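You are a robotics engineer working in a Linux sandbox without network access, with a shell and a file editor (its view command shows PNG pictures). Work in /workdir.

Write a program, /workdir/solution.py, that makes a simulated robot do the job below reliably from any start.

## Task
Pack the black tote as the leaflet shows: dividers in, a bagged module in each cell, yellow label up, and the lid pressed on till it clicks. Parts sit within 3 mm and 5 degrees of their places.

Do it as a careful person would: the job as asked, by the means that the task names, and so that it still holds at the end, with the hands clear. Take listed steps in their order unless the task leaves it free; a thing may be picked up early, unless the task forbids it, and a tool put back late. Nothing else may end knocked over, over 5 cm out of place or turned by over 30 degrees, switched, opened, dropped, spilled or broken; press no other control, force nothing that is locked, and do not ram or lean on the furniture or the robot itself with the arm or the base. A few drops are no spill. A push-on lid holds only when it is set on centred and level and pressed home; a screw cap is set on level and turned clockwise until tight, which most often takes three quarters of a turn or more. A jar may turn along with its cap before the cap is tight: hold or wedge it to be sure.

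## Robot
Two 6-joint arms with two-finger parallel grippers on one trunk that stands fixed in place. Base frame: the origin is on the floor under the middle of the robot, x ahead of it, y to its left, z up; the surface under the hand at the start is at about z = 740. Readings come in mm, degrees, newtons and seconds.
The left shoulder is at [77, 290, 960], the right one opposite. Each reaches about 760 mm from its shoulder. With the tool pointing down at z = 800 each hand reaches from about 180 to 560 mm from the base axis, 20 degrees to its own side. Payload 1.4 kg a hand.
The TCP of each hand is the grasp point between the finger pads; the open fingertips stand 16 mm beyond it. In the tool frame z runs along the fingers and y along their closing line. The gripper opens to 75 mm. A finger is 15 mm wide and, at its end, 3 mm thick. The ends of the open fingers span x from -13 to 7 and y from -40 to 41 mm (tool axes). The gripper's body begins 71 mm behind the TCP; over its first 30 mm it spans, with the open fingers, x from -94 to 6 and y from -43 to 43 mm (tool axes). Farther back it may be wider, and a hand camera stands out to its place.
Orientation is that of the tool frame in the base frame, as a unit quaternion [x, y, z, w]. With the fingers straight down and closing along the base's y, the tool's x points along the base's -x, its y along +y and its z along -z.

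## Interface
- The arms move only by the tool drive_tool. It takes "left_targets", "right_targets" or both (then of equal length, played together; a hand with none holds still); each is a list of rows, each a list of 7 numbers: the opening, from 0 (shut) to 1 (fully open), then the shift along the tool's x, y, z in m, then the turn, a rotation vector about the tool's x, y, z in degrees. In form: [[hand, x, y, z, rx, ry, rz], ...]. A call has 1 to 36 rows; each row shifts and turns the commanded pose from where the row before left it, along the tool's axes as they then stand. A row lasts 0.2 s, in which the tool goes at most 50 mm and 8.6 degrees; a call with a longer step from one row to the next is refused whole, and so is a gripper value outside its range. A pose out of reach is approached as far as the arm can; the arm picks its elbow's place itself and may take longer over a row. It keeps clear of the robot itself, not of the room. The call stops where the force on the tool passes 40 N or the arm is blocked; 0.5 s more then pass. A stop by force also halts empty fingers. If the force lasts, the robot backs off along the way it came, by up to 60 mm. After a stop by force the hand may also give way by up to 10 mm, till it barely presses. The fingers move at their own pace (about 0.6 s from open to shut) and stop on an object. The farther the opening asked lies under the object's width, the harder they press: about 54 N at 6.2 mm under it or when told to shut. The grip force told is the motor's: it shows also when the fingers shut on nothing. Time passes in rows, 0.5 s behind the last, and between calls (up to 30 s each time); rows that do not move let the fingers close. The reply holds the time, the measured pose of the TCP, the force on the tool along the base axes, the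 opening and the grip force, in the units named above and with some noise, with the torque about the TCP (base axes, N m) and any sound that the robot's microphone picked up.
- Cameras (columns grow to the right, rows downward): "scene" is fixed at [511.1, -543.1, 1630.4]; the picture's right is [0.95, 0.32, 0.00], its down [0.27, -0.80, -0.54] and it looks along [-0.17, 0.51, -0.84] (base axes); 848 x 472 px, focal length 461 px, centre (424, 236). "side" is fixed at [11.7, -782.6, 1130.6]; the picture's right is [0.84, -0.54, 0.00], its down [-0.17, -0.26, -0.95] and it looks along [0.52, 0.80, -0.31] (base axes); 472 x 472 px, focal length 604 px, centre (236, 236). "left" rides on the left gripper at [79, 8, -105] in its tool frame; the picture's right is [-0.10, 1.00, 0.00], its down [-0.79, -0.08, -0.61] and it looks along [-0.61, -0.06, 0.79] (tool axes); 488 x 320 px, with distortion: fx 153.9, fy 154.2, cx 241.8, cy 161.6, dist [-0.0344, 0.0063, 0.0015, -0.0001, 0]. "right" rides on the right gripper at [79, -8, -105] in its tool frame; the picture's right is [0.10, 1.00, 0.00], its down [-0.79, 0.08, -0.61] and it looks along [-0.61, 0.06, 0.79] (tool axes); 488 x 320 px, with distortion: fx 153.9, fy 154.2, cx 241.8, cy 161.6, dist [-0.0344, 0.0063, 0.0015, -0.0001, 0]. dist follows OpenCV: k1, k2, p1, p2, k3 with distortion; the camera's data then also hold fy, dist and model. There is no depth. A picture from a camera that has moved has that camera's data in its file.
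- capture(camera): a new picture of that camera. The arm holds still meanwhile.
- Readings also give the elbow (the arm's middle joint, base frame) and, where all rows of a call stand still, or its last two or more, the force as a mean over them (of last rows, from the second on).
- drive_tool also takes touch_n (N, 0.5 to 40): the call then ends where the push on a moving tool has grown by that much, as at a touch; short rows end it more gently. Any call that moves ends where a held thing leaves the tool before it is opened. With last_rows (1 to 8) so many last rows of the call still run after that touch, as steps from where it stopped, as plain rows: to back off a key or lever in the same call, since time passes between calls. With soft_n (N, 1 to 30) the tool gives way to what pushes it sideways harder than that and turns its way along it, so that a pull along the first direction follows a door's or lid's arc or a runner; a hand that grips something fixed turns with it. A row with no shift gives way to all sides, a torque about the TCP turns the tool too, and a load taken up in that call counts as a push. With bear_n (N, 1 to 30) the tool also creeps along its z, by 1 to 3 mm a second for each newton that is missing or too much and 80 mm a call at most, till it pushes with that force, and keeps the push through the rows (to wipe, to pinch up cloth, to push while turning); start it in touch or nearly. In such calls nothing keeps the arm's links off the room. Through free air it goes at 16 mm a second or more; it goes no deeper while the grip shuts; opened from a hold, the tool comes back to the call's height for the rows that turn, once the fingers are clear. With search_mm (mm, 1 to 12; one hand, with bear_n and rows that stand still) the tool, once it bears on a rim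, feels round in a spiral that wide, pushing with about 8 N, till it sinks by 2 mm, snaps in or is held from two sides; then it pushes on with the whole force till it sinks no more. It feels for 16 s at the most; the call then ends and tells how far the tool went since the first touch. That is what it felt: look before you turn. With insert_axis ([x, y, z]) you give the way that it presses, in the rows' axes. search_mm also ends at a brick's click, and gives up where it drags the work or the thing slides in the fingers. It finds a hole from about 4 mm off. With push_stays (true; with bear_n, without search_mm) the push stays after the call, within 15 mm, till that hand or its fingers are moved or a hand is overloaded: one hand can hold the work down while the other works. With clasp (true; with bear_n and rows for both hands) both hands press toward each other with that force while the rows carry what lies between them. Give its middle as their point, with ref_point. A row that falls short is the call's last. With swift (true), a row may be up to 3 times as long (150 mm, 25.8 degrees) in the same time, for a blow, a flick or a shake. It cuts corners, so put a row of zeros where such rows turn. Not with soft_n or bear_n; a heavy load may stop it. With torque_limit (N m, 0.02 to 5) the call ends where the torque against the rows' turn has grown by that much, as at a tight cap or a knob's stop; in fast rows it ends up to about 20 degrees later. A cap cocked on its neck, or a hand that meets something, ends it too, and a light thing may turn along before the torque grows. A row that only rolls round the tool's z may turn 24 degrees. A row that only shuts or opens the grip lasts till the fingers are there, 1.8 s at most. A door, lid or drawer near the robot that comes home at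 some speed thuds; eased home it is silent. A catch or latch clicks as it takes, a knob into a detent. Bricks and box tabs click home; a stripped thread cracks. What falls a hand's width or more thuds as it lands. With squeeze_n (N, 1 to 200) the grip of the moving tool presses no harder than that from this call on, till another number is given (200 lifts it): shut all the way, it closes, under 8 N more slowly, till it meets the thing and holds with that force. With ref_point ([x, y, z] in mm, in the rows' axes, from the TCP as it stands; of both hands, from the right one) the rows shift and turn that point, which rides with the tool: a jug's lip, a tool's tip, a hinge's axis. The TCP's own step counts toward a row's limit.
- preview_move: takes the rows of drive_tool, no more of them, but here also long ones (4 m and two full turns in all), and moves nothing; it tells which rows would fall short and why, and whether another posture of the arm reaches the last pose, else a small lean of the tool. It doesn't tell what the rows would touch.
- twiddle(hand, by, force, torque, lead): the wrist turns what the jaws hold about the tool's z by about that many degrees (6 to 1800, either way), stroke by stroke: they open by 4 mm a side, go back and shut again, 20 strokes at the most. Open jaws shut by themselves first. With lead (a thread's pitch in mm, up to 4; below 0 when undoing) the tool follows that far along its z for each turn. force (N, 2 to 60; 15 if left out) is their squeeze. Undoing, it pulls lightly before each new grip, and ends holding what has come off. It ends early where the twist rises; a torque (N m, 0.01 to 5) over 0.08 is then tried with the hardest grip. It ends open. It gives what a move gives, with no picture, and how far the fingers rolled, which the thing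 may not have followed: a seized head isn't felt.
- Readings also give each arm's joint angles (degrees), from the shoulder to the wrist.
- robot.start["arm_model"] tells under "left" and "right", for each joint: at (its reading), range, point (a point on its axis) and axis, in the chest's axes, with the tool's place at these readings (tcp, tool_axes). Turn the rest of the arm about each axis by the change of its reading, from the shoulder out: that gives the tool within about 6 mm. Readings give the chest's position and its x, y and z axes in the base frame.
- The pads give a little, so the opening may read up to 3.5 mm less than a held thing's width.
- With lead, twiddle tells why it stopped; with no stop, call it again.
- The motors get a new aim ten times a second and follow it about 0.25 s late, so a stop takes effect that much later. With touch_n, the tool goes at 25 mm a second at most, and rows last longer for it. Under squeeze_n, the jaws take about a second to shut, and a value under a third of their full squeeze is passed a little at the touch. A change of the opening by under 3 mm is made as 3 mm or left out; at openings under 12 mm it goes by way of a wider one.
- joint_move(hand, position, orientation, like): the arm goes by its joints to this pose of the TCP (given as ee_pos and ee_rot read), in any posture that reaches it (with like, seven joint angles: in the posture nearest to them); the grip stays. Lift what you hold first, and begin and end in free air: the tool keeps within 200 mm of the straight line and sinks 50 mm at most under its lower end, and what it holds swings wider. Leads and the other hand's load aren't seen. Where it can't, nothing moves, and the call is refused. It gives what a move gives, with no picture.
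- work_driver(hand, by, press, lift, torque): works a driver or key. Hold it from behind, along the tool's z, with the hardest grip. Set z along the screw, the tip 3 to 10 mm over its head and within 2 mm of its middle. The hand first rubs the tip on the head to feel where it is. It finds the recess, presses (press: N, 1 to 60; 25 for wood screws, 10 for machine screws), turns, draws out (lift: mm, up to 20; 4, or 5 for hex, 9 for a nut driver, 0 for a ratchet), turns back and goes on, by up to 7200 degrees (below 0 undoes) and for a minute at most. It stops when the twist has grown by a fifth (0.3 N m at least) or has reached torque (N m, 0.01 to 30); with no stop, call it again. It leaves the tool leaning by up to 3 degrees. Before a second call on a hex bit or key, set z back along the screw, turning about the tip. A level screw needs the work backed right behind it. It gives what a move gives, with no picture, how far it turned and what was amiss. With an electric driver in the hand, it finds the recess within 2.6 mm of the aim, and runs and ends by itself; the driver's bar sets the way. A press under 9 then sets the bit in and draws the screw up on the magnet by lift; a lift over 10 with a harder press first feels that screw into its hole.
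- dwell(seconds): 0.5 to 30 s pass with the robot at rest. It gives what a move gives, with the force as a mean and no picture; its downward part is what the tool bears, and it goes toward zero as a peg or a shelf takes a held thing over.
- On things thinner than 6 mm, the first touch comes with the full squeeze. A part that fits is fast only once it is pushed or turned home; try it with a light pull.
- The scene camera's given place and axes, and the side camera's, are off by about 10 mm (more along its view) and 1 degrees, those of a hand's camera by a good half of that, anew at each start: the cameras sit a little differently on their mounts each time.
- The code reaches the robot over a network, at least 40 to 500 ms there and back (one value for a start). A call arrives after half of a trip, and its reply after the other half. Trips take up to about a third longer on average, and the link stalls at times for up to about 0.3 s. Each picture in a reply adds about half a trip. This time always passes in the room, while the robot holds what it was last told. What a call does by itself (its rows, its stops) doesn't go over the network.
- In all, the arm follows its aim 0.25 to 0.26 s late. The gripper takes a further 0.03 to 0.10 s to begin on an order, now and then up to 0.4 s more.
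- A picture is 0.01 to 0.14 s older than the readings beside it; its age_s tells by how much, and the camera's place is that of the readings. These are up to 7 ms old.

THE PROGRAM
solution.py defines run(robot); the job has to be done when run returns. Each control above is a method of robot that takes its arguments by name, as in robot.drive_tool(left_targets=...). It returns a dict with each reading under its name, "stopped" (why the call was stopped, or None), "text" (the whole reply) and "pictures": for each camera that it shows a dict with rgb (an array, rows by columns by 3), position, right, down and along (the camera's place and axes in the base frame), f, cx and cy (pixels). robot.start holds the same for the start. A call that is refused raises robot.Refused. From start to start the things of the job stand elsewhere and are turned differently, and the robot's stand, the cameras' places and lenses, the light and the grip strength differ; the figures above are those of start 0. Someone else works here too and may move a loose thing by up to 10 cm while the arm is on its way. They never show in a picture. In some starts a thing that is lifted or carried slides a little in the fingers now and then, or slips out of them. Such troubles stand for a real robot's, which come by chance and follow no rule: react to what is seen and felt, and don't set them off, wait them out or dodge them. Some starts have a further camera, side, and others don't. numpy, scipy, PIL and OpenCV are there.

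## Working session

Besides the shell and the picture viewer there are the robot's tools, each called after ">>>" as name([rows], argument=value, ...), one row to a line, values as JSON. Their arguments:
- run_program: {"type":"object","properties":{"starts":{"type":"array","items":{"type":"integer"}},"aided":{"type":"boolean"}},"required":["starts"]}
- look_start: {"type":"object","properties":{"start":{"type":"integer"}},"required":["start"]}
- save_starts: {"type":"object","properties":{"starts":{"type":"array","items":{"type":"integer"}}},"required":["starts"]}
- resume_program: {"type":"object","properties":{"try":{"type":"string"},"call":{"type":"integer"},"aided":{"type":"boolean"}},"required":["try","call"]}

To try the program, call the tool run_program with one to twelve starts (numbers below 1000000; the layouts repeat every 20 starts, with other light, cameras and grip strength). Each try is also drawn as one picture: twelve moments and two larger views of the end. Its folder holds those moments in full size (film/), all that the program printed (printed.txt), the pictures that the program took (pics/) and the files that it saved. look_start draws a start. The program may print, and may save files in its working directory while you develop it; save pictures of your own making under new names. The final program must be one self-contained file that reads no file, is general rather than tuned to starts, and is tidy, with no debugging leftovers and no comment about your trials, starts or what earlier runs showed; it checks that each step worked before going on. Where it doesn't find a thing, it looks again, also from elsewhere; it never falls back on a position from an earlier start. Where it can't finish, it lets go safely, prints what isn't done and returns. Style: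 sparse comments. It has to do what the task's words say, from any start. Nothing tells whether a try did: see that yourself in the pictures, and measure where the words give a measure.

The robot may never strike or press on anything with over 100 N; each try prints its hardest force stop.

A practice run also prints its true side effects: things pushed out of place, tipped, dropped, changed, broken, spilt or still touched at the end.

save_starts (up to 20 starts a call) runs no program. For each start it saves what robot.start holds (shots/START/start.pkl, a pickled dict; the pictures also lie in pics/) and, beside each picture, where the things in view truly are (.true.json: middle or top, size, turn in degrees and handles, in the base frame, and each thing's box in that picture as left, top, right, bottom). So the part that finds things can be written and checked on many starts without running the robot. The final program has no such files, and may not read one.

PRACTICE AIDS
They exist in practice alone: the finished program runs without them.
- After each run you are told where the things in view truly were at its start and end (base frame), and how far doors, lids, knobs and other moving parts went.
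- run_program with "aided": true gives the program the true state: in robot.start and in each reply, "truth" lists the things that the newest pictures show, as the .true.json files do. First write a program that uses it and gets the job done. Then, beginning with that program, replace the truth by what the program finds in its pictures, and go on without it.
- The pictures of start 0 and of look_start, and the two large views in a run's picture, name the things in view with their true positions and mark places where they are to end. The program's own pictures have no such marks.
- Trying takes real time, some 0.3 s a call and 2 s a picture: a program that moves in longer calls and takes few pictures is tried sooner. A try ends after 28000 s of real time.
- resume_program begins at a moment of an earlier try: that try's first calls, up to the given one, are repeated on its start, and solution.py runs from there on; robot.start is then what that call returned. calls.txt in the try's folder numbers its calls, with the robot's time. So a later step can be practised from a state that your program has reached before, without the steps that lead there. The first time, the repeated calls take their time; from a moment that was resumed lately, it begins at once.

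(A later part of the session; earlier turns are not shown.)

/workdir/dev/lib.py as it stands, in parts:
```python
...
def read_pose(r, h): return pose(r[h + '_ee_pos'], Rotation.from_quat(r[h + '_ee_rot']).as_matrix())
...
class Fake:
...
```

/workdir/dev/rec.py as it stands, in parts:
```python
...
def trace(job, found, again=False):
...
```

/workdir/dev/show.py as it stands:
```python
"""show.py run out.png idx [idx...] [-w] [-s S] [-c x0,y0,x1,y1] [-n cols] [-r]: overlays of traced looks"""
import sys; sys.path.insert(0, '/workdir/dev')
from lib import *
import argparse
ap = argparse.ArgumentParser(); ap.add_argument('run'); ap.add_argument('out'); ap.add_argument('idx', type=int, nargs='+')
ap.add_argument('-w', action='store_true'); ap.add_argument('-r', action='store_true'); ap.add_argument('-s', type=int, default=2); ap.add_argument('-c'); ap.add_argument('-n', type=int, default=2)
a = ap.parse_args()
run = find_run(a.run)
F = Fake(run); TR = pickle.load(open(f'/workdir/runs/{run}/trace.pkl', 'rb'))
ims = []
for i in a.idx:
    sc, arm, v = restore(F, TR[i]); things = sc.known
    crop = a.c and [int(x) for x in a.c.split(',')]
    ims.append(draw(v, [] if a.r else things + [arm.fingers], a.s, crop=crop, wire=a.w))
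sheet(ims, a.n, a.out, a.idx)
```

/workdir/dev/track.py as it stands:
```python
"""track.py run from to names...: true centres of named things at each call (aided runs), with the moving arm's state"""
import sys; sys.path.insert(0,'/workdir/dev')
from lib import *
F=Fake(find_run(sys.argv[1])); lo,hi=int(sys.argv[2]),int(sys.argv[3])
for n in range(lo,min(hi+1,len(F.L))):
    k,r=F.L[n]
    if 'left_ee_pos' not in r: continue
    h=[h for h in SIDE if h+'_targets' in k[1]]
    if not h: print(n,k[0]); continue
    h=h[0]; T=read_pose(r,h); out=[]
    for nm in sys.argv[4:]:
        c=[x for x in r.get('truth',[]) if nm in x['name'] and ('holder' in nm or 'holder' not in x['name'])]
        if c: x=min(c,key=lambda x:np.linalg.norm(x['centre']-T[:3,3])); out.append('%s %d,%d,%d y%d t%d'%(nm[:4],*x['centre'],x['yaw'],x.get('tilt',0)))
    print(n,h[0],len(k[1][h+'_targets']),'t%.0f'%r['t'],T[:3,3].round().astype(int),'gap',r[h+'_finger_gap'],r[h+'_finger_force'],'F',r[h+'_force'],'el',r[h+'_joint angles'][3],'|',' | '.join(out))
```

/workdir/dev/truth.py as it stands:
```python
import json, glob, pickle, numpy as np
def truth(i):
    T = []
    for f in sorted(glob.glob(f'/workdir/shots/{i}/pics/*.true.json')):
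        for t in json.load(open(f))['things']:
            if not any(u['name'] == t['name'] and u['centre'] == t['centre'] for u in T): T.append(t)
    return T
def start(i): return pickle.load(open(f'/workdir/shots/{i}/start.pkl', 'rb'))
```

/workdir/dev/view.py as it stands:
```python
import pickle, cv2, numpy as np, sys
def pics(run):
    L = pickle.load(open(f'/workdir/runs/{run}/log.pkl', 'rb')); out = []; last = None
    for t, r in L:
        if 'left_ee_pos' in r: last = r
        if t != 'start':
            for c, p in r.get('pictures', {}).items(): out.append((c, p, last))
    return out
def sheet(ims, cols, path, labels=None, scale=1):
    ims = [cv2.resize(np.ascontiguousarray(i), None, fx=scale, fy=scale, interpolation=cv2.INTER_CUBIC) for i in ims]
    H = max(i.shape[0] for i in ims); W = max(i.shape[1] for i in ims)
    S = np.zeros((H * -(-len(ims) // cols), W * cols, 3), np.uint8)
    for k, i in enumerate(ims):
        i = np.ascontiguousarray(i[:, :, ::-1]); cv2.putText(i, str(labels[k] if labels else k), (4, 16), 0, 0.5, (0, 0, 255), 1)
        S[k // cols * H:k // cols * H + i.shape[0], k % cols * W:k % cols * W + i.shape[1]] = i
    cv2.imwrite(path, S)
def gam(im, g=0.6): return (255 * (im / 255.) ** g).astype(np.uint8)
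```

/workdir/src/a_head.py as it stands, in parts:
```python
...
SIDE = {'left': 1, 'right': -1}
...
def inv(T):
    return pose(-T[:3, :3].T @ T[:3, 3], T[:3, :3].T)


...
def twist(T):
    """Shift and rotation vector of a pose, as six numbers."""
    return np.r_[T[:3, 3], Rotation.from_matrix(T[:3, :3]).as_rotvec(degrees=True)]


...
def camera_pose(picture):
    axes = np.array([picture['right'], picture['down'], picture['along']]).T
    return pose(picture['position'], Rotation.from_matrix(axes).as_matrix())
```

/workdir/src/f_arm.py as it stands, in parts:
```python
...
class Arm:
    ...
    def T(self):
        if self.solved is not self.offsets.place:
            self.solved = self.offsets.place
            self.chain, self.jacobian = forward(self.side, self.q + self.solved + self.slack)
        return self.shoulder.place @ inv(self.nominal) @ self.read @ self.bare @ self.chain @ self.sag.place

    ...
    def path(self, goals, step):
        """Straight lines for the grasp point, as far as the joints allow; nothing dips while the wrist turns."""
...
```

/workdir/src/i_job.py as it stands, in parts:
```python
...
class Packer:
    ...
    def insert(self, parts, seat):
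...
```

View /workdir/tmp/a.png

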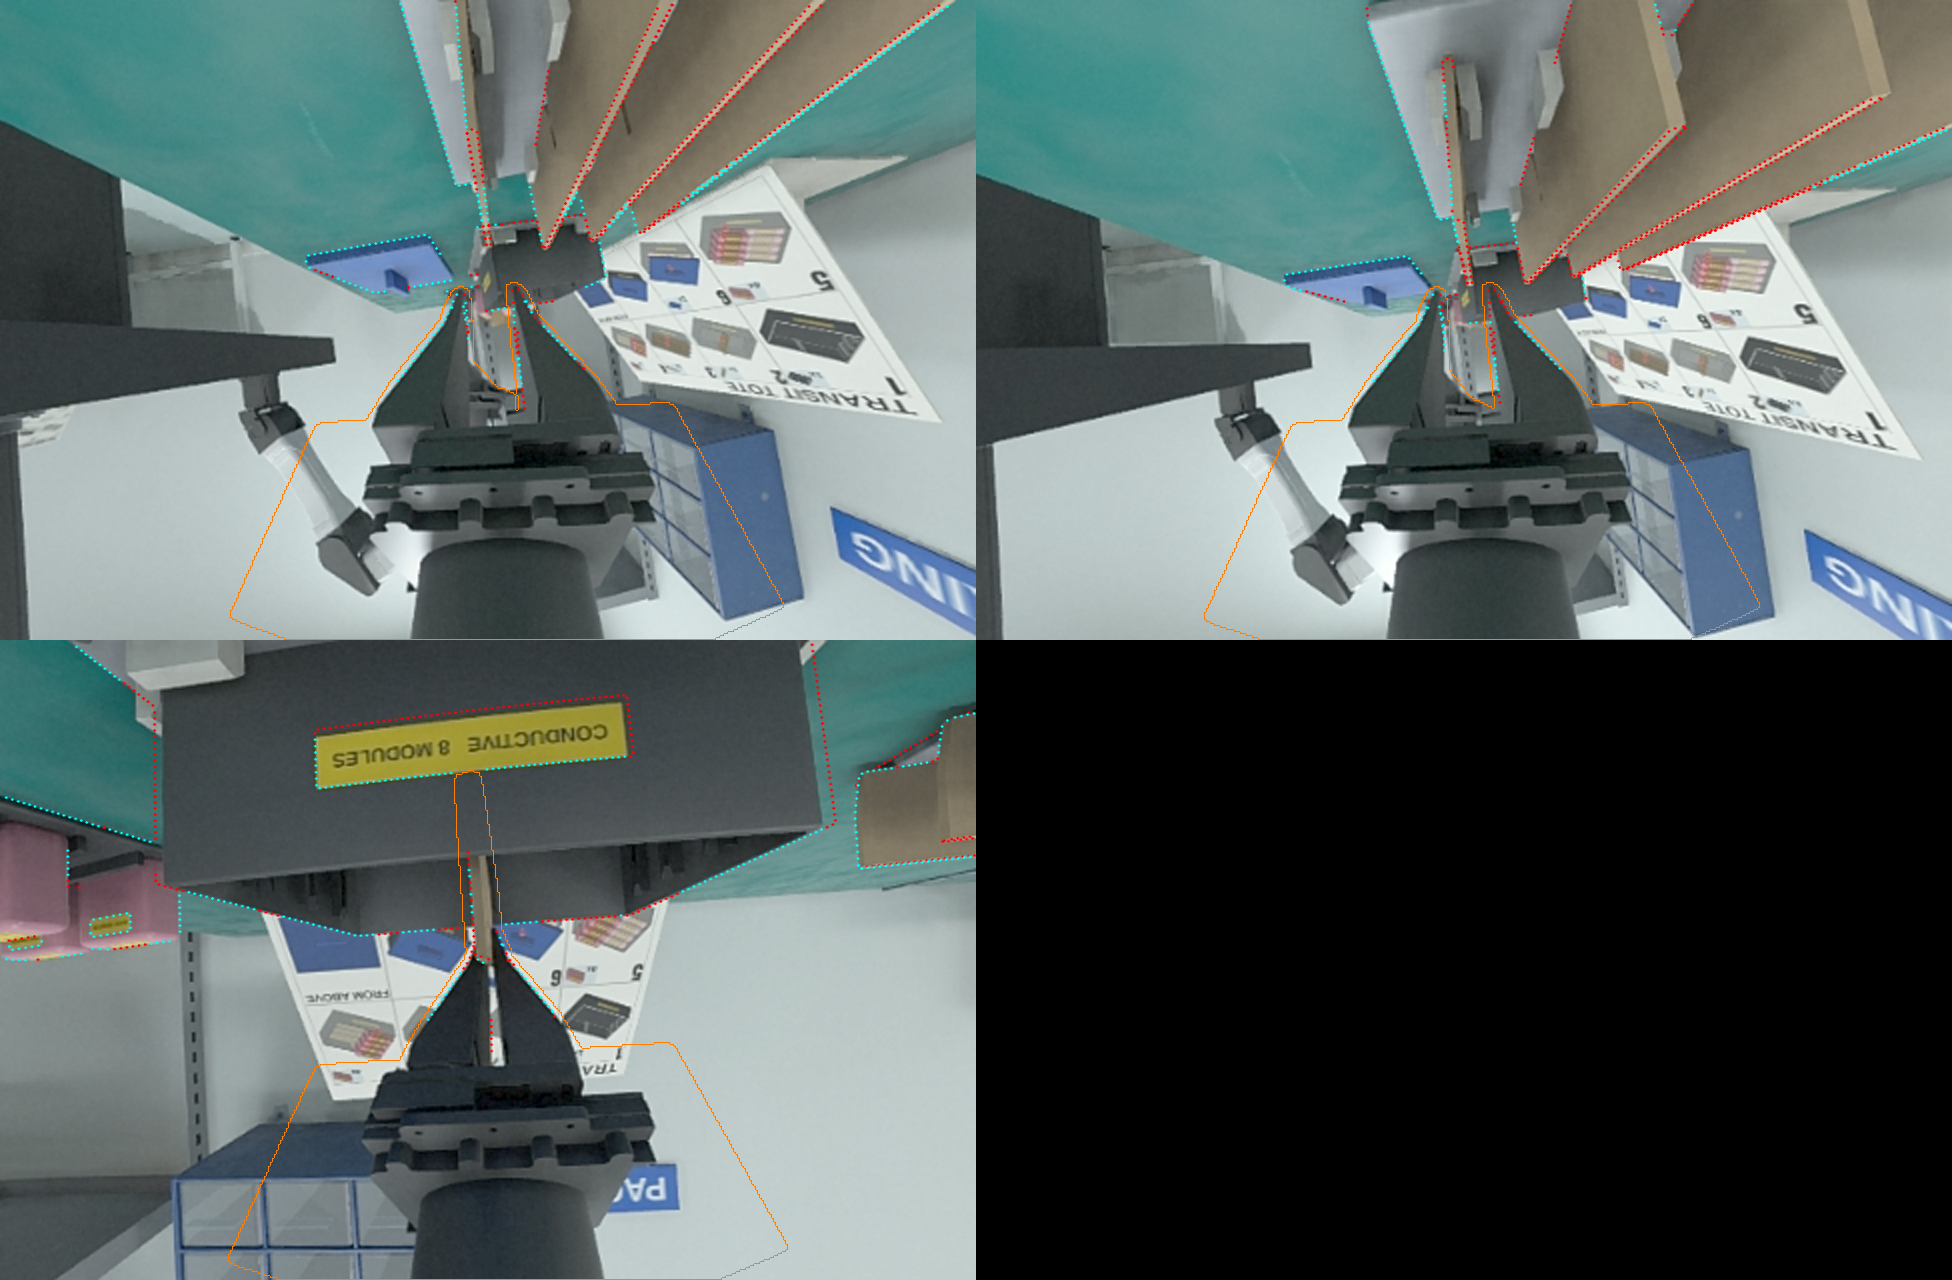

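```bash
cd /workdir && cat > tmp/t2.py <<'E'
import sys; sys.path.insert(0,'/workdir/dev')
from lib import *
F=Fake(sys.argv[1]); lo,hi=int(sys.argv[2]),int(sys.argv[3])
mount={h:inv(read_pose(F.start,h))@camera_pose(F.start['pictures'][h]) for h in SIDE}
for n in range(lo,hi):
    c,r=F.L[n]
    if c[0]=='capture':
        h=c[1]['camera']; T=camera_pose(r['pictures'][h])@inv(mount[h])
        if h=='right': print(n,'   pic',T[:3,3].round(1), r.get('t'))
    elif 'right_targets' in c[1]:
        rows=np.array(c[1]['right_targets']); T=read_pose(r,'right')
        print(n,'drv',len(rows),T[:3,3].round(1),'t',r['t'],'cmd',(T[:3,:3]@rows[:,1:4].sum(0)*1000).round(1),'q',r['right_joint angles'], 'F',r['right_force'])
E
python3 tmp/t2.py 017_start26 300 342
```

```text
300 drv 2 [546.1  56.7 825.1] t 466.9 cmd [-0.4 -0.5 -6.3] q [27.5, 64.3, 0.0, 51.1, 33.0, 45.4, -52.6] F [-0.9, -0.3, 0.2]
301 drv 3 [545.3  56.2 825.5] t 468.2 cmd [ 0.6 -0.5  4. ] q [27.5, 64.4, 0.0, 50.6, 33.8, 45.4, -52.4] F [-1.8, -0.4, -0.9]
302 drv 3 [545.3  55.9 822.1] t 469.4 cmd [ 0.7 -0.4 -0.5] q [27.4, 64.4, 0.0, 51.6, 32.6, 44.9, -52.2] F [1.3, 0.6, 0.2]
303 drv 3 [545.8  55.3 823.3] t 470.7 cmd [ 1.3 -0.5  1.2] q [27.3, 64.4, 0.0, 51.3, 32.9, 44.9, -52.3] F [-1.8, -0.5, -0.1]
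304 drv 3 [546.8  56.1 823.9] t 471.9 cmd [0.3 0.1 0.5] q [27.3, 64.4, 0.0, 51.3, 32.5, 45.0, -52.3] F [1.8, 0.7, -0.2]
305 drv 3 [545.8  55.3 823. ] t 473.2 cmd [-0.6 -0.1  0.4] q [27.3, 64.4, 0.0, 51.5, 32.5, 45.0, -52.3] F [1.9, 0.4, -0.6]
306 drv 3 [545.7  55.6 823.3] t 474.4 cmd [-0.  -0.1  1.1] q [27.3, 64.3, 0.0, 51.5, 32.5, 45.0, -52.3] F [2.2, 0.2, -0.1]
307    pic [544.4  55.6 824.1] None
309 drv 3 [543.9  55.4 824.3] t 479.1 cmd [-1.7  0.6  1.6] q [27.4, 63.7, 0.0, 52.4, 32.3, 45.0, -52.3] F [1.8, 0.6, -0.2]
310 drv 3 [545.9  56.5 827.3] t 480.4 cmd [ 1.2  1.1 -0.2] q [27.4, 63.7, 0.0, 52.0, 32.2, 45.0, -52.3] F [3.3, 0.7, -1.0]
311 drv 3 [546.1  56.3 826.3] t 481.6 cmd [-0.3  0.3 -0.8] q [27.5, 63.7, 0.0, 52.0, 32.3, 45.4, -52.4] F [0.2, 1.4, -0.9]
312 drv 3 [545.3  57.1 826.3] t 482.9 cmd [-0.8  1.1 -0.8] q [27.6, 63.7, 0.0, 52.0, 32.3, 45.5, -52.4] F [0.7, 0.5, -0.3]
313 drv 3 [544.9  57.4 826.6] t 484.1 cmd [-0.7  0.6 -0.5] q [27.5, 63.7, 0.0, 52.0, 32.3, 45.1, -52.4] F [-1.0, -0.9, -0.7]
314 drv 3 [545.1  57.2 826.5] t 485.4 cmd [ 0.1 -0.1 -1. ] q [27.5, 63.7, 0.0, 52.0, 32.3, 45.1, -52.5] F [-1.0, 0.1, -0.7]
315    pic [543.6  57.3 827.3] None
317 drv 3 [544.6  58.1 826.4] t 490.1 cmd [-1.9  0.2 -0.5] q [27.6, 63.7, 0.0, 52.0, 32.3, 45.2, -52.3] F [1.3, 0.1, 0.6]
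318 drv 3 [543.8  58.4 825.4] t 491.4 cmd [ 0.1  0.6 -1.3] q [27.7, 63.8, 0.0, 52.2, 32.1, 45.2, -52.3] F [1.0, -0.5, 0.2]
319 drv 3 [544.   58.2 825.4] t 492.6 cmd [ 0.4 -0.3  0.4] q [27.7, 63.8, 0.0, 52.2, 32.1, 45.2, -52.3] F [-0.6, -0.3, 0.7]
320    pic [542.5  58.2 826.2] None
322 drv 3 [543.6  58.2 824.9] t 496.7 cmd [-0.8 -0.2  0.4] q [27.7, 63.8, 0.0, 52.3, 32.1, 45.2, -52.3] F [1.9, -0.1, -0.7]
323 drv 3 [543.7  58.3 825. ] t 498.0 cmd [ 1.3  0.  -0.2] q [27.7, 63.8, 0.0, 52.3, 32.1, 45.2, -52.3] F [-0.1, -0.3, -0.4]
324 drv 3 [544.4  58.1 825.9] t 499.2 cmd [ 0.8 -0.   0.2] q [27.6, 63.8, 0.0, 51.9, 32.3, 45.2, -52.3] F [-2.9, -2.0, -0.6]
325 drv 3 [544.5  57.9 825.8] t 500.5 cmd [ 0.1 -0.6 -1.5] q [27.6, 63.8, 0.0, 51.9, 32.3, 45.2, -52.3] F [-1.8, -1.3, -0.3]
326 drv 3 [544.8  57.7 825.3] t 501.7 cmd [ 0.2 -0.4 -1. ] q [27.7, 64.1, 0.0, 51.5, 32.7, 45.6, -52.4] F [-2.4, -1.6, -0.2]
327 drv 3 [547.1  57.1 825.8] t 503.1 cmd [-0.2  0.4  0.7] q [27.5, 64.5, 0.0, 50.4, 33.4, 45.5, -52.5] F [6.3, 3.4, -0.9]
328    pic [544.8  57.9 825.9] None
330 drv 3 [543.2  57.6 821. ] t 507.8 cmd [-3.  -0.  -0.9] q [27.7, 64.1, 0.0, 52.3, 32.1, 45.4, -52.4] F [2.8, 1.3, 0.0]
331 drv 3 [542.7  57.6 821.3] t 509.1 cmd [1.1 0.7 1.9] q [27.7, 64.1, 0.0, 52.3, 32.2, 45.2, -52.5] F [-1.5, 0.1, -0.1]
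332 drv 3 [545.1  58.1 827.5] t 510.3 cmd [1.1 0.2 1.9] q [27.6, 64.1, 0.0, 51.0, 33.2, 45.2, -52.5] F [-1.5, -1.1, -1.0]
333 drv 3 [545.3  57.9 827.4] t 511.6 cmd [ 0.  -0.6 -1.2] q [27.6, 64.1, 0.0, 51.0, 33.2, 45.2, -52.6] F [-0.2, -0.8, -0.2]
334 drv 3 [545.   57.6 825.8] t 512.8 cmd [-0.2 -0.5 -1.3] q [27.6, 64.1, 0.0, 51.3, 32.8, 45.3, -52.3] F [2.0, 1.1, -0.3]
335    pic [543.6  57.5 826.6] None
337 drv 2 [545.   57.6 825.4] t 517.6 cmd [0. 0. 0.] q [27.6, 64.1, 0.0, 51.4, 32.7, 45.3, -52.2] F [1.4, -0.1, 0.8]
338 drv 3 [544.5  56.3 842.4] t 519.0 cmd [ 0.  -0.1 24.8] q [27.5, 63.0, 0.0, 49.6, 35.9, 45.2, -52.2] F [-7.4, -2.6, 0.8]
339 drv 1 [545.   56.7 852.6] t 520.4 cmd [ 0.8 -0.7  8.9] q [27.5, 62.8, 0.0, 47.6, 38.2, 45.1, -52.1] F [-1.2, -0.5, -1.2]
340    pic [543.7  56.9 853.4] None
```

```bash
cd /workdir && cat > tmp/t3.py <<'E'
import sys; sys.path.insert(0,'/workdir/dev')
from lib import *
for run in sys.argv[1:]:
  F=Fake(run)
  mount={h:inv(read_pose(F.start,h))@camera_pose(F.start['pictures'][h]) for h in SIDE}
  D={h:[] for h in SIDE}; last=None
  for n,(c,r) in enumerate(F.L[1:-3],1):
    if c[0]=='capture':
        h=c[1]['camera']
        if h not in SIDE: continue
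        nxt=next((cc,rr) for cc,rr in F.L[n:] if cc[0]!='capture')
        if h+'_targets' in nxt[0][1]: continue   # only where this arm stays put
        R=read_pose(nxt[1],h); T=camera_pose(r['pictures'][h])@inv(mount[h])
        D[h].append(np.r_[twist(inv(R)@T),(T-R)[:3,3],R[:3,3]])
  for h in SIDE:
    d=np.array(D[h]); print(run,h,len(d),'mount',twist(mount[h]).round(1),'\n   tool',d[:,:6].mean(0),d[:,:6].std(0),'\n   base',d[:,6:9].mean(0),d[:,6:9].std(0))
print(F.L[307][1]['text'] if 0 else {k:v for k,v in F.start['pictures']['right'].items() if k!='rgb'})
print([ {k:v for k,v in r['pictures']['right'].items() if k!='rgb'} for c,r in F.L[1:] if c[0]=='capture' and c[1]['camera']=='right'][5])
E
python3 tmp/t3.py 017_start26 017_start104 017_start17 016_start62
```

```text
017_start26 left 82 mount [  79.     7.9 -104.8  -28.4  -31.4   91.8] 
   tool [ 0.14  0.08  0.22 -0.05  0.    0.01] [0.22 0.2  0.32 0.06 0.05 0.05] 
   base [-0.11  0.05 -0.27] [0.15 0.19 0.35]
017_start26 right 43 mount [  80.2   -8.5 -104.8  -30.6  -27.7   81.1] 
   tool [-0.49  0.12 -0.02  0.01  0.06  0.02] [0.31 0.6  0.19 0.05 0.06 0.05] 
   base [ 0.1  -0.24  0.1 ] [0.69 0.38 0.23]
017_start104 left 76 mount [  79.2    8.  -104.6  -28.4  -31.4   91.8] 
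   tool [-0.06 -0.22 -0.09 -0.03  0.02 -0.  ] [0.15 0.11 0.21 0.05 0.05 0.04] 
   base [ 0.06 -0.19  0.11] [0.18 0.11 0.22]
017_start104 right 36 mount [  79.7   -7.5 -104.5  -30.6  -27.8   81. ] 
   tool [-0.08  0.11 -0.23 -0.02  0.08  0.05] [0.48 0.18 0.29 0.05 0.04 0.04] 
   base [-0.22  0.34  0.26] [0.16 0.34 0.22]
017_start17 left 19 mount [  76.3    7.6 -100.9  -28.3  -31.4   91.9] 
   tool [-0.06  0.13 -0.05 -0.03 -0.07 -0.07] [0.24 0.13 0.2  0.03 0.06 0.07] 
   base [0.02 0.1  0.05] [0.19 0.11 0.27]
017_start17 right 14 mount [  79.4   -8.6 -104.6  -30.5  -27.7   81.1] 
   tool [-0.43  0.2  -0.48 -0.02 -0.08  0.06] [0.49 0.54 0.45 0.04 0.05 0.04] 
   base [ 0.14 -0.54  0.39] [0.47 0.56 0.43]
016_start62 left 31 mount [  79.4    7.9 -104.7  -28.4  -31.4   91.8] 
   tool [-0.18 -0.05  0.05 -0.    0.05 -0.02] [0.17 0.15 0.18 0.05 0.03 0.04] 
   base [ 0.11  0.04 -0.01] [0.25 0.11 0.18]
016_start62 right 35 mount [  78.9   -8.6 -104.9  -30.5  -27.7   81.2] 
   tool [ 0.06  0.25  0.17  0.04 -0.02 -0.08] [0.54 0.32 0.26 0.06 0.06 0.04] 
   base [ 0.08 -0.13 -0.2 ] [0.45 0.5  0.22]
{'position': array([ 240.8, -102.6, 1079. ]), 'right': array([-0.1 ,  0.99,  0.  ]), 'down': array([0.79, 0.08, 0.61]), 'along': array([ 0.61,  0.06, -0.79]), 'f': 153.9, 'cx': 241.8, 'cy': 161.6, 'fy': 154.2, 'dist': array([-0.03,  0.01,  0.  , -0.  ,  0.  ]), 'model': 'radial', 'age_s': 0.092}
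{'position': array([256. , -75.2, 958.6]), 'right': array([ 0.27,  0.96, -0.  ]), 'down': array([ 0.58, -0.16,  0.8 ]), 'along': array([ 0.77, -0.22, -0.6 ]), 'f': 153.9, 'cx': 241.8, 'cy': 161.6, 'fy': 154.2, 'dist': array([-0.03,  0.01,  0.  , -0.  ,  0.  ]), 'model': 'radial', 'age_s': 0.108}
```

```bash
cd /workdir && grep -n "^p6[0-5] " runs/017_start26/log.txt | grep -v cen | cut -c1-170; python3 - <<'E'
import sys; sys.path.insert(0,'/workdir/dev')
from lib import *
TR=pickle.load(open('/workdir/runs/017_start26/trace.pkl','rb')); print([(i,TR[i]['call']) for i in range(58,67)])
E
python3 dev/track.py 017_start26 262 275 module tote; python3 dev/show.py 017_start26 tmp/a.png 62 63 64 65
```

```text
200:p61 held (32,39) (154,226) off [0.7 1.5 27.3 0.2 0.0 0.1]
204:p61 align [17.5 15.1 9.4] [0.8 0.0 -1.1] 0.36 112
205:p61 doubt ((69,155),(68,152))
206:p63 held (33,38) (158,229) off [-0.2 0.4 26.1 -0.1 0.1 -0.2]
208:p63 release True 773.00 [-0.2 0.4 26.1 -0.1 0.1 -0.2] [-2.8 -0.1 0.7] 0.47
209:p63 opened 25.20 [0.9 -3.3 25.6 -0.7 -0.2 -0.1]
210:p63 align [11.4 9.8 5.3] [0.0 0.0 0.0] 0.31 209
211:p63 doubt ((141,336),(140,326))
212:p65 PLACED module (18,40) [-5.0 3.3 0.0 -0.0 -0.0 0.2]
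213:p65 SNAP 263 406.60
214:p65 plan module 4.34 (right,[25.0 -0.0 56.4],[76.1 -0.0 163.1])
215:p65 align [6.7 4.3 2.8] [0.5 -0.8 0.0] 0.72 449
[(58, 245), (59, 246), (60, 253), (61, 254), (62, 256), (63, 257), (64, 261), (65, 262), (66, 268)]
263 dwell
264 l 17 t412 [234 396 979] gap 45.4 0.0 F [0.6, 0.0, -0.2] el 113.3 | modu 578,80,776 y-90 t0 | tote 531,31,777 y-90 t0
265 r 14 t415 [ 221 -403  975] gap 14.8 0.1 F [0.2, 0.8, -1.6] el 115.0 | modu 441,-337,774 y-101 t0
266 r 15 t419 [ 513 -272  856] gap 41.8 0.0 F [-1.7, 1.0, 0.9] el 84.2 | modu 514,-246,774 y-101 t0 | tote 531,31,777 y-90 t0
267 l 11 t422 [423 205 882] gap 14.8 0.2 F [-1.8, 0.3, -0.8] el 103.4 | modu 578,80,776 y-90 t0 | tote 531,31,777 y-90 t0
269 r 2 t424 [ 511 -268  834] gap 41.8 0.1 F [0.3, -0.5, 0.4] el 87.3 | modu 514,-246,774 y-101 t0 | tote 531,31,777 y-90 t0
271 r 4 t427 [ 510 -269  806] gap 41.8 0.0 F [2.6, -1.0, 0.0] el 89.0 | modu 514,-246,774 y-101 t0 | tote 531,31,777 y-90 t0
272 r 1 t428 [ 509 -269  804] gap 41.8 0.0 F [-0.9, 1.1, 0.6] el 89.0 | modu 514,-246,774 y-101 t0 | tote 531,31,777 y-90 t0
273 r 1 t429 [ 511 -270  802] gap 41.8 0.1 F [-2.4, 0.9, -0.5] el 88.2 | modu 514,-246,774 y-101 t0 | tote 531,31,777 y-90 t0
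274 r 2 t430 [ 511 -269  802] gap 20.2 35.5 F [0.9, -1.4, -0.3] el 88.4 | modu 514,-246,774 y-102 t0 | tote 531,31,777 y-90 t0
275 r 7 t432 [ 509 -269  880] gap 20.2 35.0 F [2.4, -0.3, -1.7] el 81.9 | modu 512,-246,852 y-102 t0 | tote 531,31,777 y-90 t0
```

View /workdir/tmp/a.png

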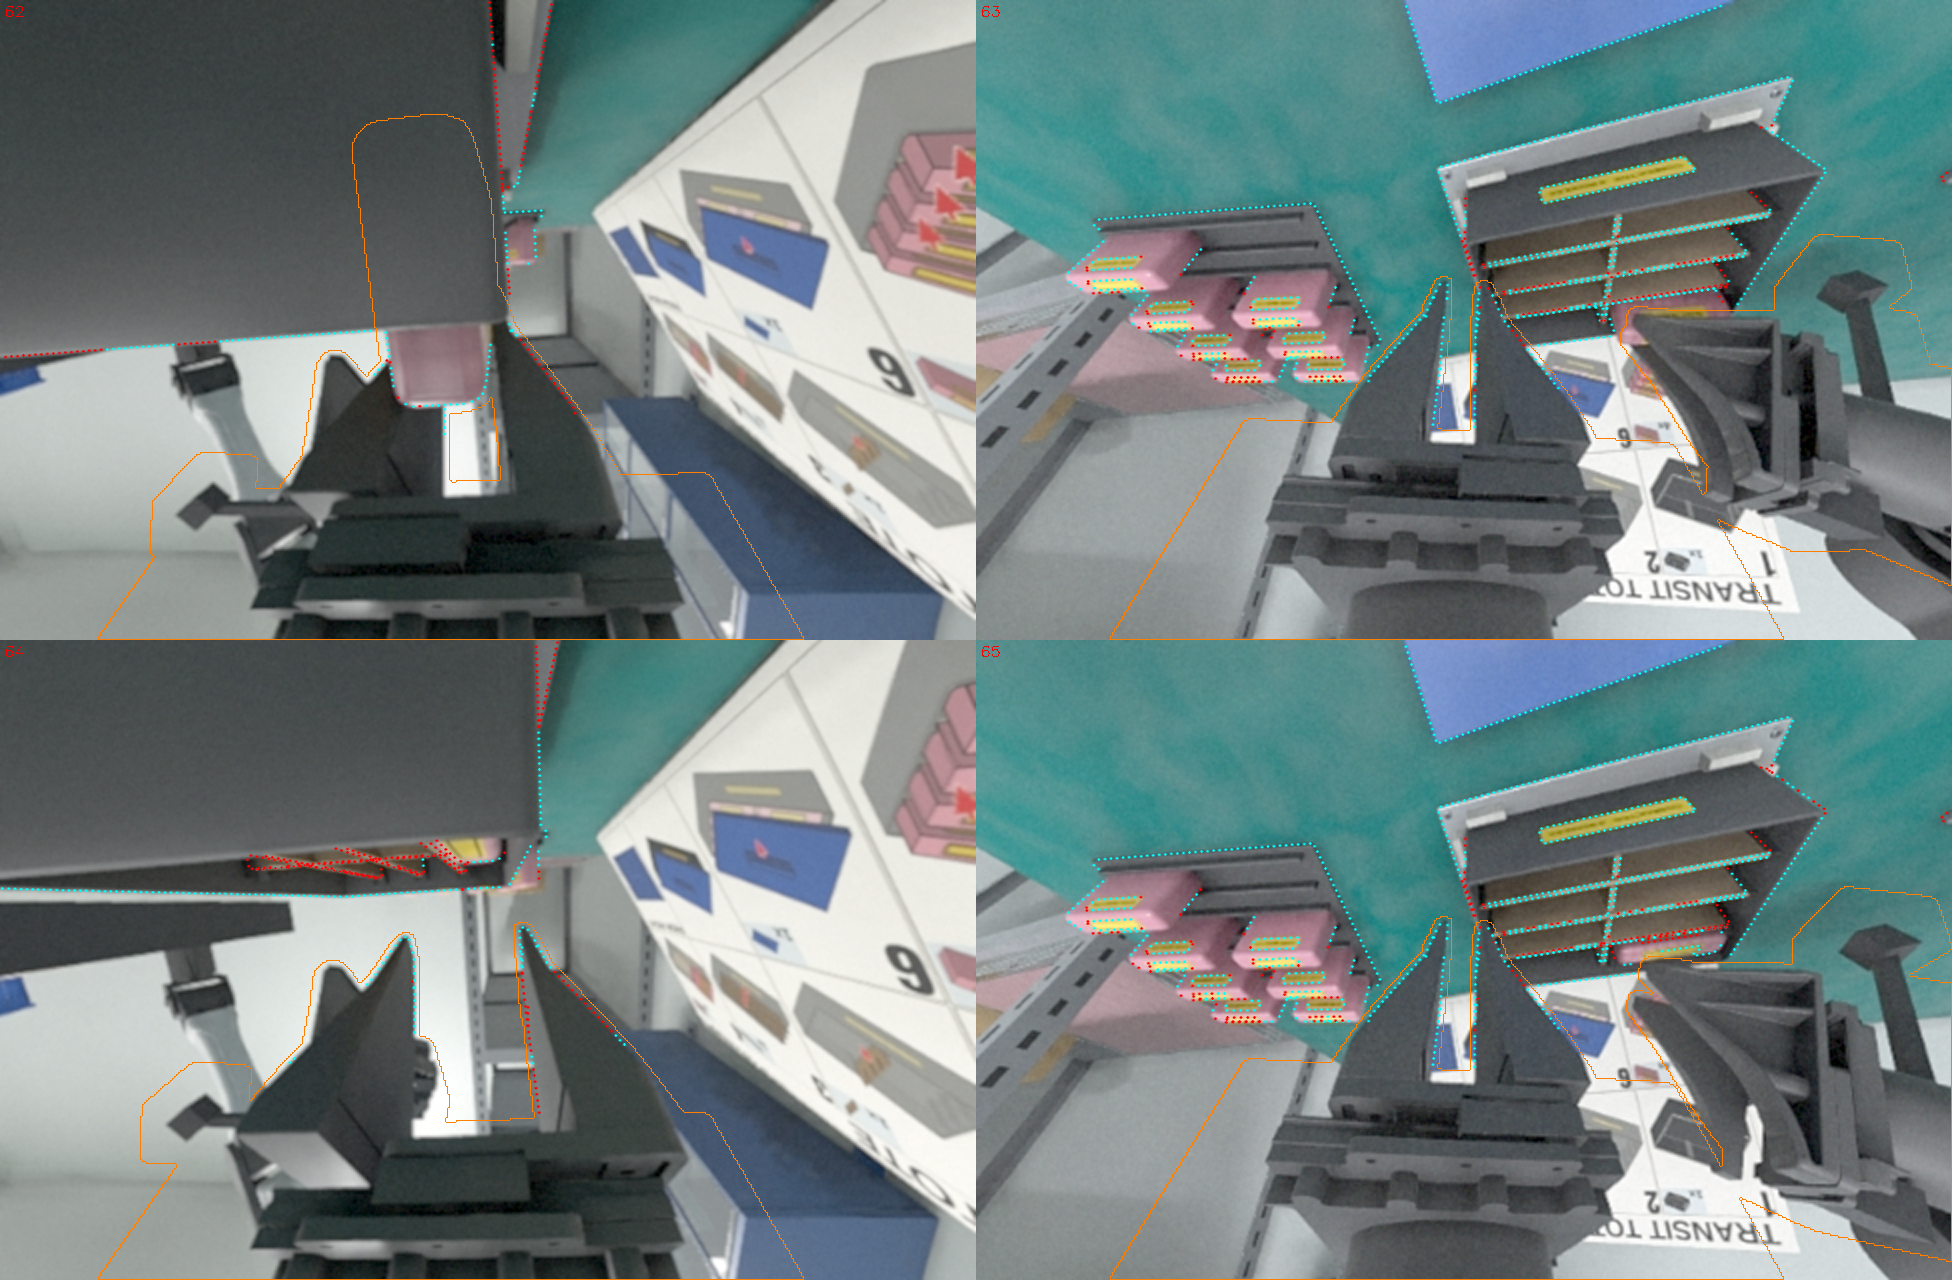

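```bash
cd /workdir && python3 dev/track.py 017_start26 222 261 module tote | cut -c1-160; awk '/^p5[2-9] /' runs/017_start26/log.txt | grep -v cen | cut -c1-150 | tail -24
```

```text
222 l 2 t339 [574  58 868] gap 20.2 34.6 F [5.0, -0.4, 0.6] el 60.3 | modu 576,72,837 y-90 t1 | tote 531,30,777 y-90 t0
223 l 2 t340 [575  58 861] gap 20.2 34.7 F [1.9, -0.2, 0.0] el 60.4 | modu 576,71,830 y-90 t1 | tote 531,30,777 y-90 t0
224 l 2 t341 [574  58 855] gap 20.2 34.7 F [-2.9, -0.8, -0.1] el 61.1 | modu 576,72,824 y-90 t1 | tote 531,30,777 y-90 t0
225 l 2 t342 [574  57 849] gap 20.2 35.5 F [4.4, 0.5, 0.1] el 61.3 | modu 576,71,817 y-90 t1 | tote 531,30,777 y-90 t0
226 l 1 t343 [573  58 845] gap 20.2 34.9 F [-1.7, 0.0, -0.2] el 62.0 | modu 575,72,814 y-90 t1 | tote 531,30,777 y-90 t0
229 l 2 t349 [574  59 840] gap 20.2 34.6 F [-2.5, -0.4, -1.3] el 61.3 | modu 576,72,808 y-91 t1 | tote 531,30,777 y-90 t0
230 l 2 t350 [574  60 835] gap 20.2 34.7 F [-1.3, -1.3, 0.2] el 61.3 | modu 576,73,804 y-91 t1 | tote 531,30,777 y-90 t0
231 l 3 t351 [574  60 832] gap 20.2 34.8 F [-1.6, 0.3, 0.1] el 61.3 | modu 576,73,801 y-91 t1 | tote 531,30,777 y-90 t0
232 l 3 t353 [574  59 830] gap 20.2 35.0 F [1.0, 0.5, -0.1] el 61.8 | modu 576,73,799 y-91 t1 | tote 531,30,777 y-90 t0
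233 l 3 t354 [573  60 829] gap 20.2 34.3 F [2.8, -0.5, -1.7] el 63.0 | modu 575,73,797 y-90 t1 | tote 531,30,777 y-90 t0
234 l 3 t355 [574  60 830] gap 20.2 34.8 F [-0.5, -0.4, -0.9] el 62.6 | modu 576,73,799 y-90 t1 | tote 531,30,777 y-90 t0
235 l 3 t356 [574  60 831] gap 20.2 35.0 F [-0.7, -0.2, -1.1] el 62.2 | modu 576,74,800 y-90 t1 | tote 531,30,777 y-90 t0
236 l 3 t358 [574  60 833] gap 20.2 34.2 F [-1.7, 0.0, -1.1] el 61.7 | modu 576,74,802 y-90 t1 | tote 531,30,777 y-90 t0
239 l 3 t364 [574  60 834] gap 20.2 34.6 F [0.3, 0.0, -0.7] el 61.7 | modu 576,74,802 y-90 t1 | tote 531,30,777 y-90 t0
240 l 3 t366 [574  60 835] gap 20.2 34.5 F [0.3, -1.1, 0.0] el 61.5 | modu 576,73,803 y-91 t1 | tote 531,30,777 y-90 t0
241 l 3 t367 [574  60 835] gap 20.2 34.4 F [0.8, -0.5, -0.7] el 61.5 | modu 576,73,803 y-91 t1 | tote 531,30,777 y-90 t0
242 l 3 t368 [574  60 835] gap 20.2 34.8 F [1.6, -0.4, 0.7] el 61.5 | modu 576,74,803 y-91 t1 | tote 531,30,777 y-90 t0
243 l 3 t370 [574  61 834] gap 20.2 34.8 F [2.0, -0.4, -0.5] el 61.6 | modu 576,74,803 y-91 t1 | tote 531,30,777 y-90 t0
244 l 3 t371 [574  60 834] gap 20.2 34.6 F [0.8, 0.1, -0.1] el 61.6 | modu 576,74,803 y-91 t1 | tote 531,30,777 y-90 t0
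247 l 3 t378 [578  62 836] gap 20.2 34.7 F [-1.3, -0.6, -0.6] el 59.1 | modu 581,79,805 y-90 t4 | tote 531,31,777 y-90 t0
248 l 3 t379 [577  58 834] gap 20.2 34.9 F [-1.9, 0.8, -0.1] el 58.6 | modu 580,76,804 y-90 t4 | tote 531,31,777 y-90 t0
249 l 3 t380 [577  58 832] gap 20.2 34.6 F [1.2, 0.1, -0.7] el 58.8 | modu 579,76,802 y-90 t4 | tote 531,31,777 y-90 t0
250 l 3 t381 [576  58 831] gap 20.2 34.4 F [-0.8, -0.1, 0.4] el 58.3 | modu 579,76,801 y-91 t4 | tote 531,31,777 y-90 t0
251 l 3 t382 [576  57 831] gap 20.2 34.2 F [-2.2, -0.1, 0.1] el 58.5 | modu 579,76,801 y-90 t4 | tote 531,31,777 y-90 t0
252 l 3 t384 [576  58 831] gap 20.2 34.0 F [-0.7, 0.3, 0.2] el 58.5 | modu 579,76,801 y-90 t4 | tote 531,31,777 y-90 t0
255 l 3 t391 [574  58 830] gap 20.2 34.7 F [-2.8, -0.1, 0.7] el 58.1 | modu 577,76,800 y-91 t4 | tote 531,31,777 y-90 t0
258 l 2 t398 [571  58 829] gap 25.2 0.1 F [0.9, 0.6, 0.0] el 58.8 | modu 578,80,776 y-90 t0 | tote 531,31,777 y-90 t0
259 l 3 t399 [568  58 844] gap 25.2 0.2 F [-1.4, 0.8, -1.4] el 58.3 | modu 578,80,776 y-90 t0 | tote 531,31,777 y-90 t0
260 l 1 t400 [570  58 851] gap 45.4 0.2 F [-4.3, -0.5, 0.2] el 57.8 | modu 578,80,776 y-90 t0 | tote 531,31,777 y-90 t0
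p53 held (91,119) (146,209) off [1.0 0.1 68.0 0.1 0.4 0.0]
p53   low [0.5 0.1 61.3 0.1 0.3 0.1] [5.0 -0.4 0.6] 0.68
p53   low [1.0 0.4 54.2 -0.1 -0.0 -0.1] [1.9 -0.2 0.0] 0.10
p53   low [0.1 -0.3 47.7 -0.2 0.1 0.1] [-2.9 -0.8 -0.1] -0.09
p53   low [1.0 -0.1 41.6 -0.2 0.1 0.1] [4.4 0.5 0.1] -0.51
p53   low [0.1 -0.7 38.0 -0.2 0.1 0.1] [-1.7 0.0 -0.2] -2.04
p53 align [19.1 16.1 9.2] [0.4 0.6 0.5] 0.23 107
p53 doubt ((41,141),(35,147))
p55 held (46,49) (130,226) off [0.6 -1.2 37.3 -0.3 0.1 0.2]
p55   low [0.8 -0.9 32.3 -0.1 -0.0 -0.2] [-2.5 -0.4 -1.3] -1.04
p55   low [0.0 -1.2 27.5 -0.3 -0.0 -0.2] [-1.3 -1.3 0.2] -0.33
p55 align [3.6 3.0 1.8] [0.0 0.0 0.0] 0.39 103
p55 align [18.3 16.0 10.1] [0.0 0.0 0.0] 0.39 103
p55 doubt ((84,146),(83,146))
p57 held (28,32) (169,226) off [-0.7 -0.6 25.6 -0.3 0.2 0.0]
p57 align [18.1 15.5 9.8] [0.0 0.0 0.0] 0.36 103
p57 doubt ((88,148),(87,146))
p57 slid [3.2 -0.0 2.4 0.0 -4.1 0.0] (28,34) (27,31)
p59 held (27,31) (172,226) off [2.2 -0.5 29.0 -0.2 -3.9 0.1]
p59 align [18.0 15.5 9.5] [0.6 0.0 -1.1] 0.34 112
p59 doubt ((63,152),(64,151))
```

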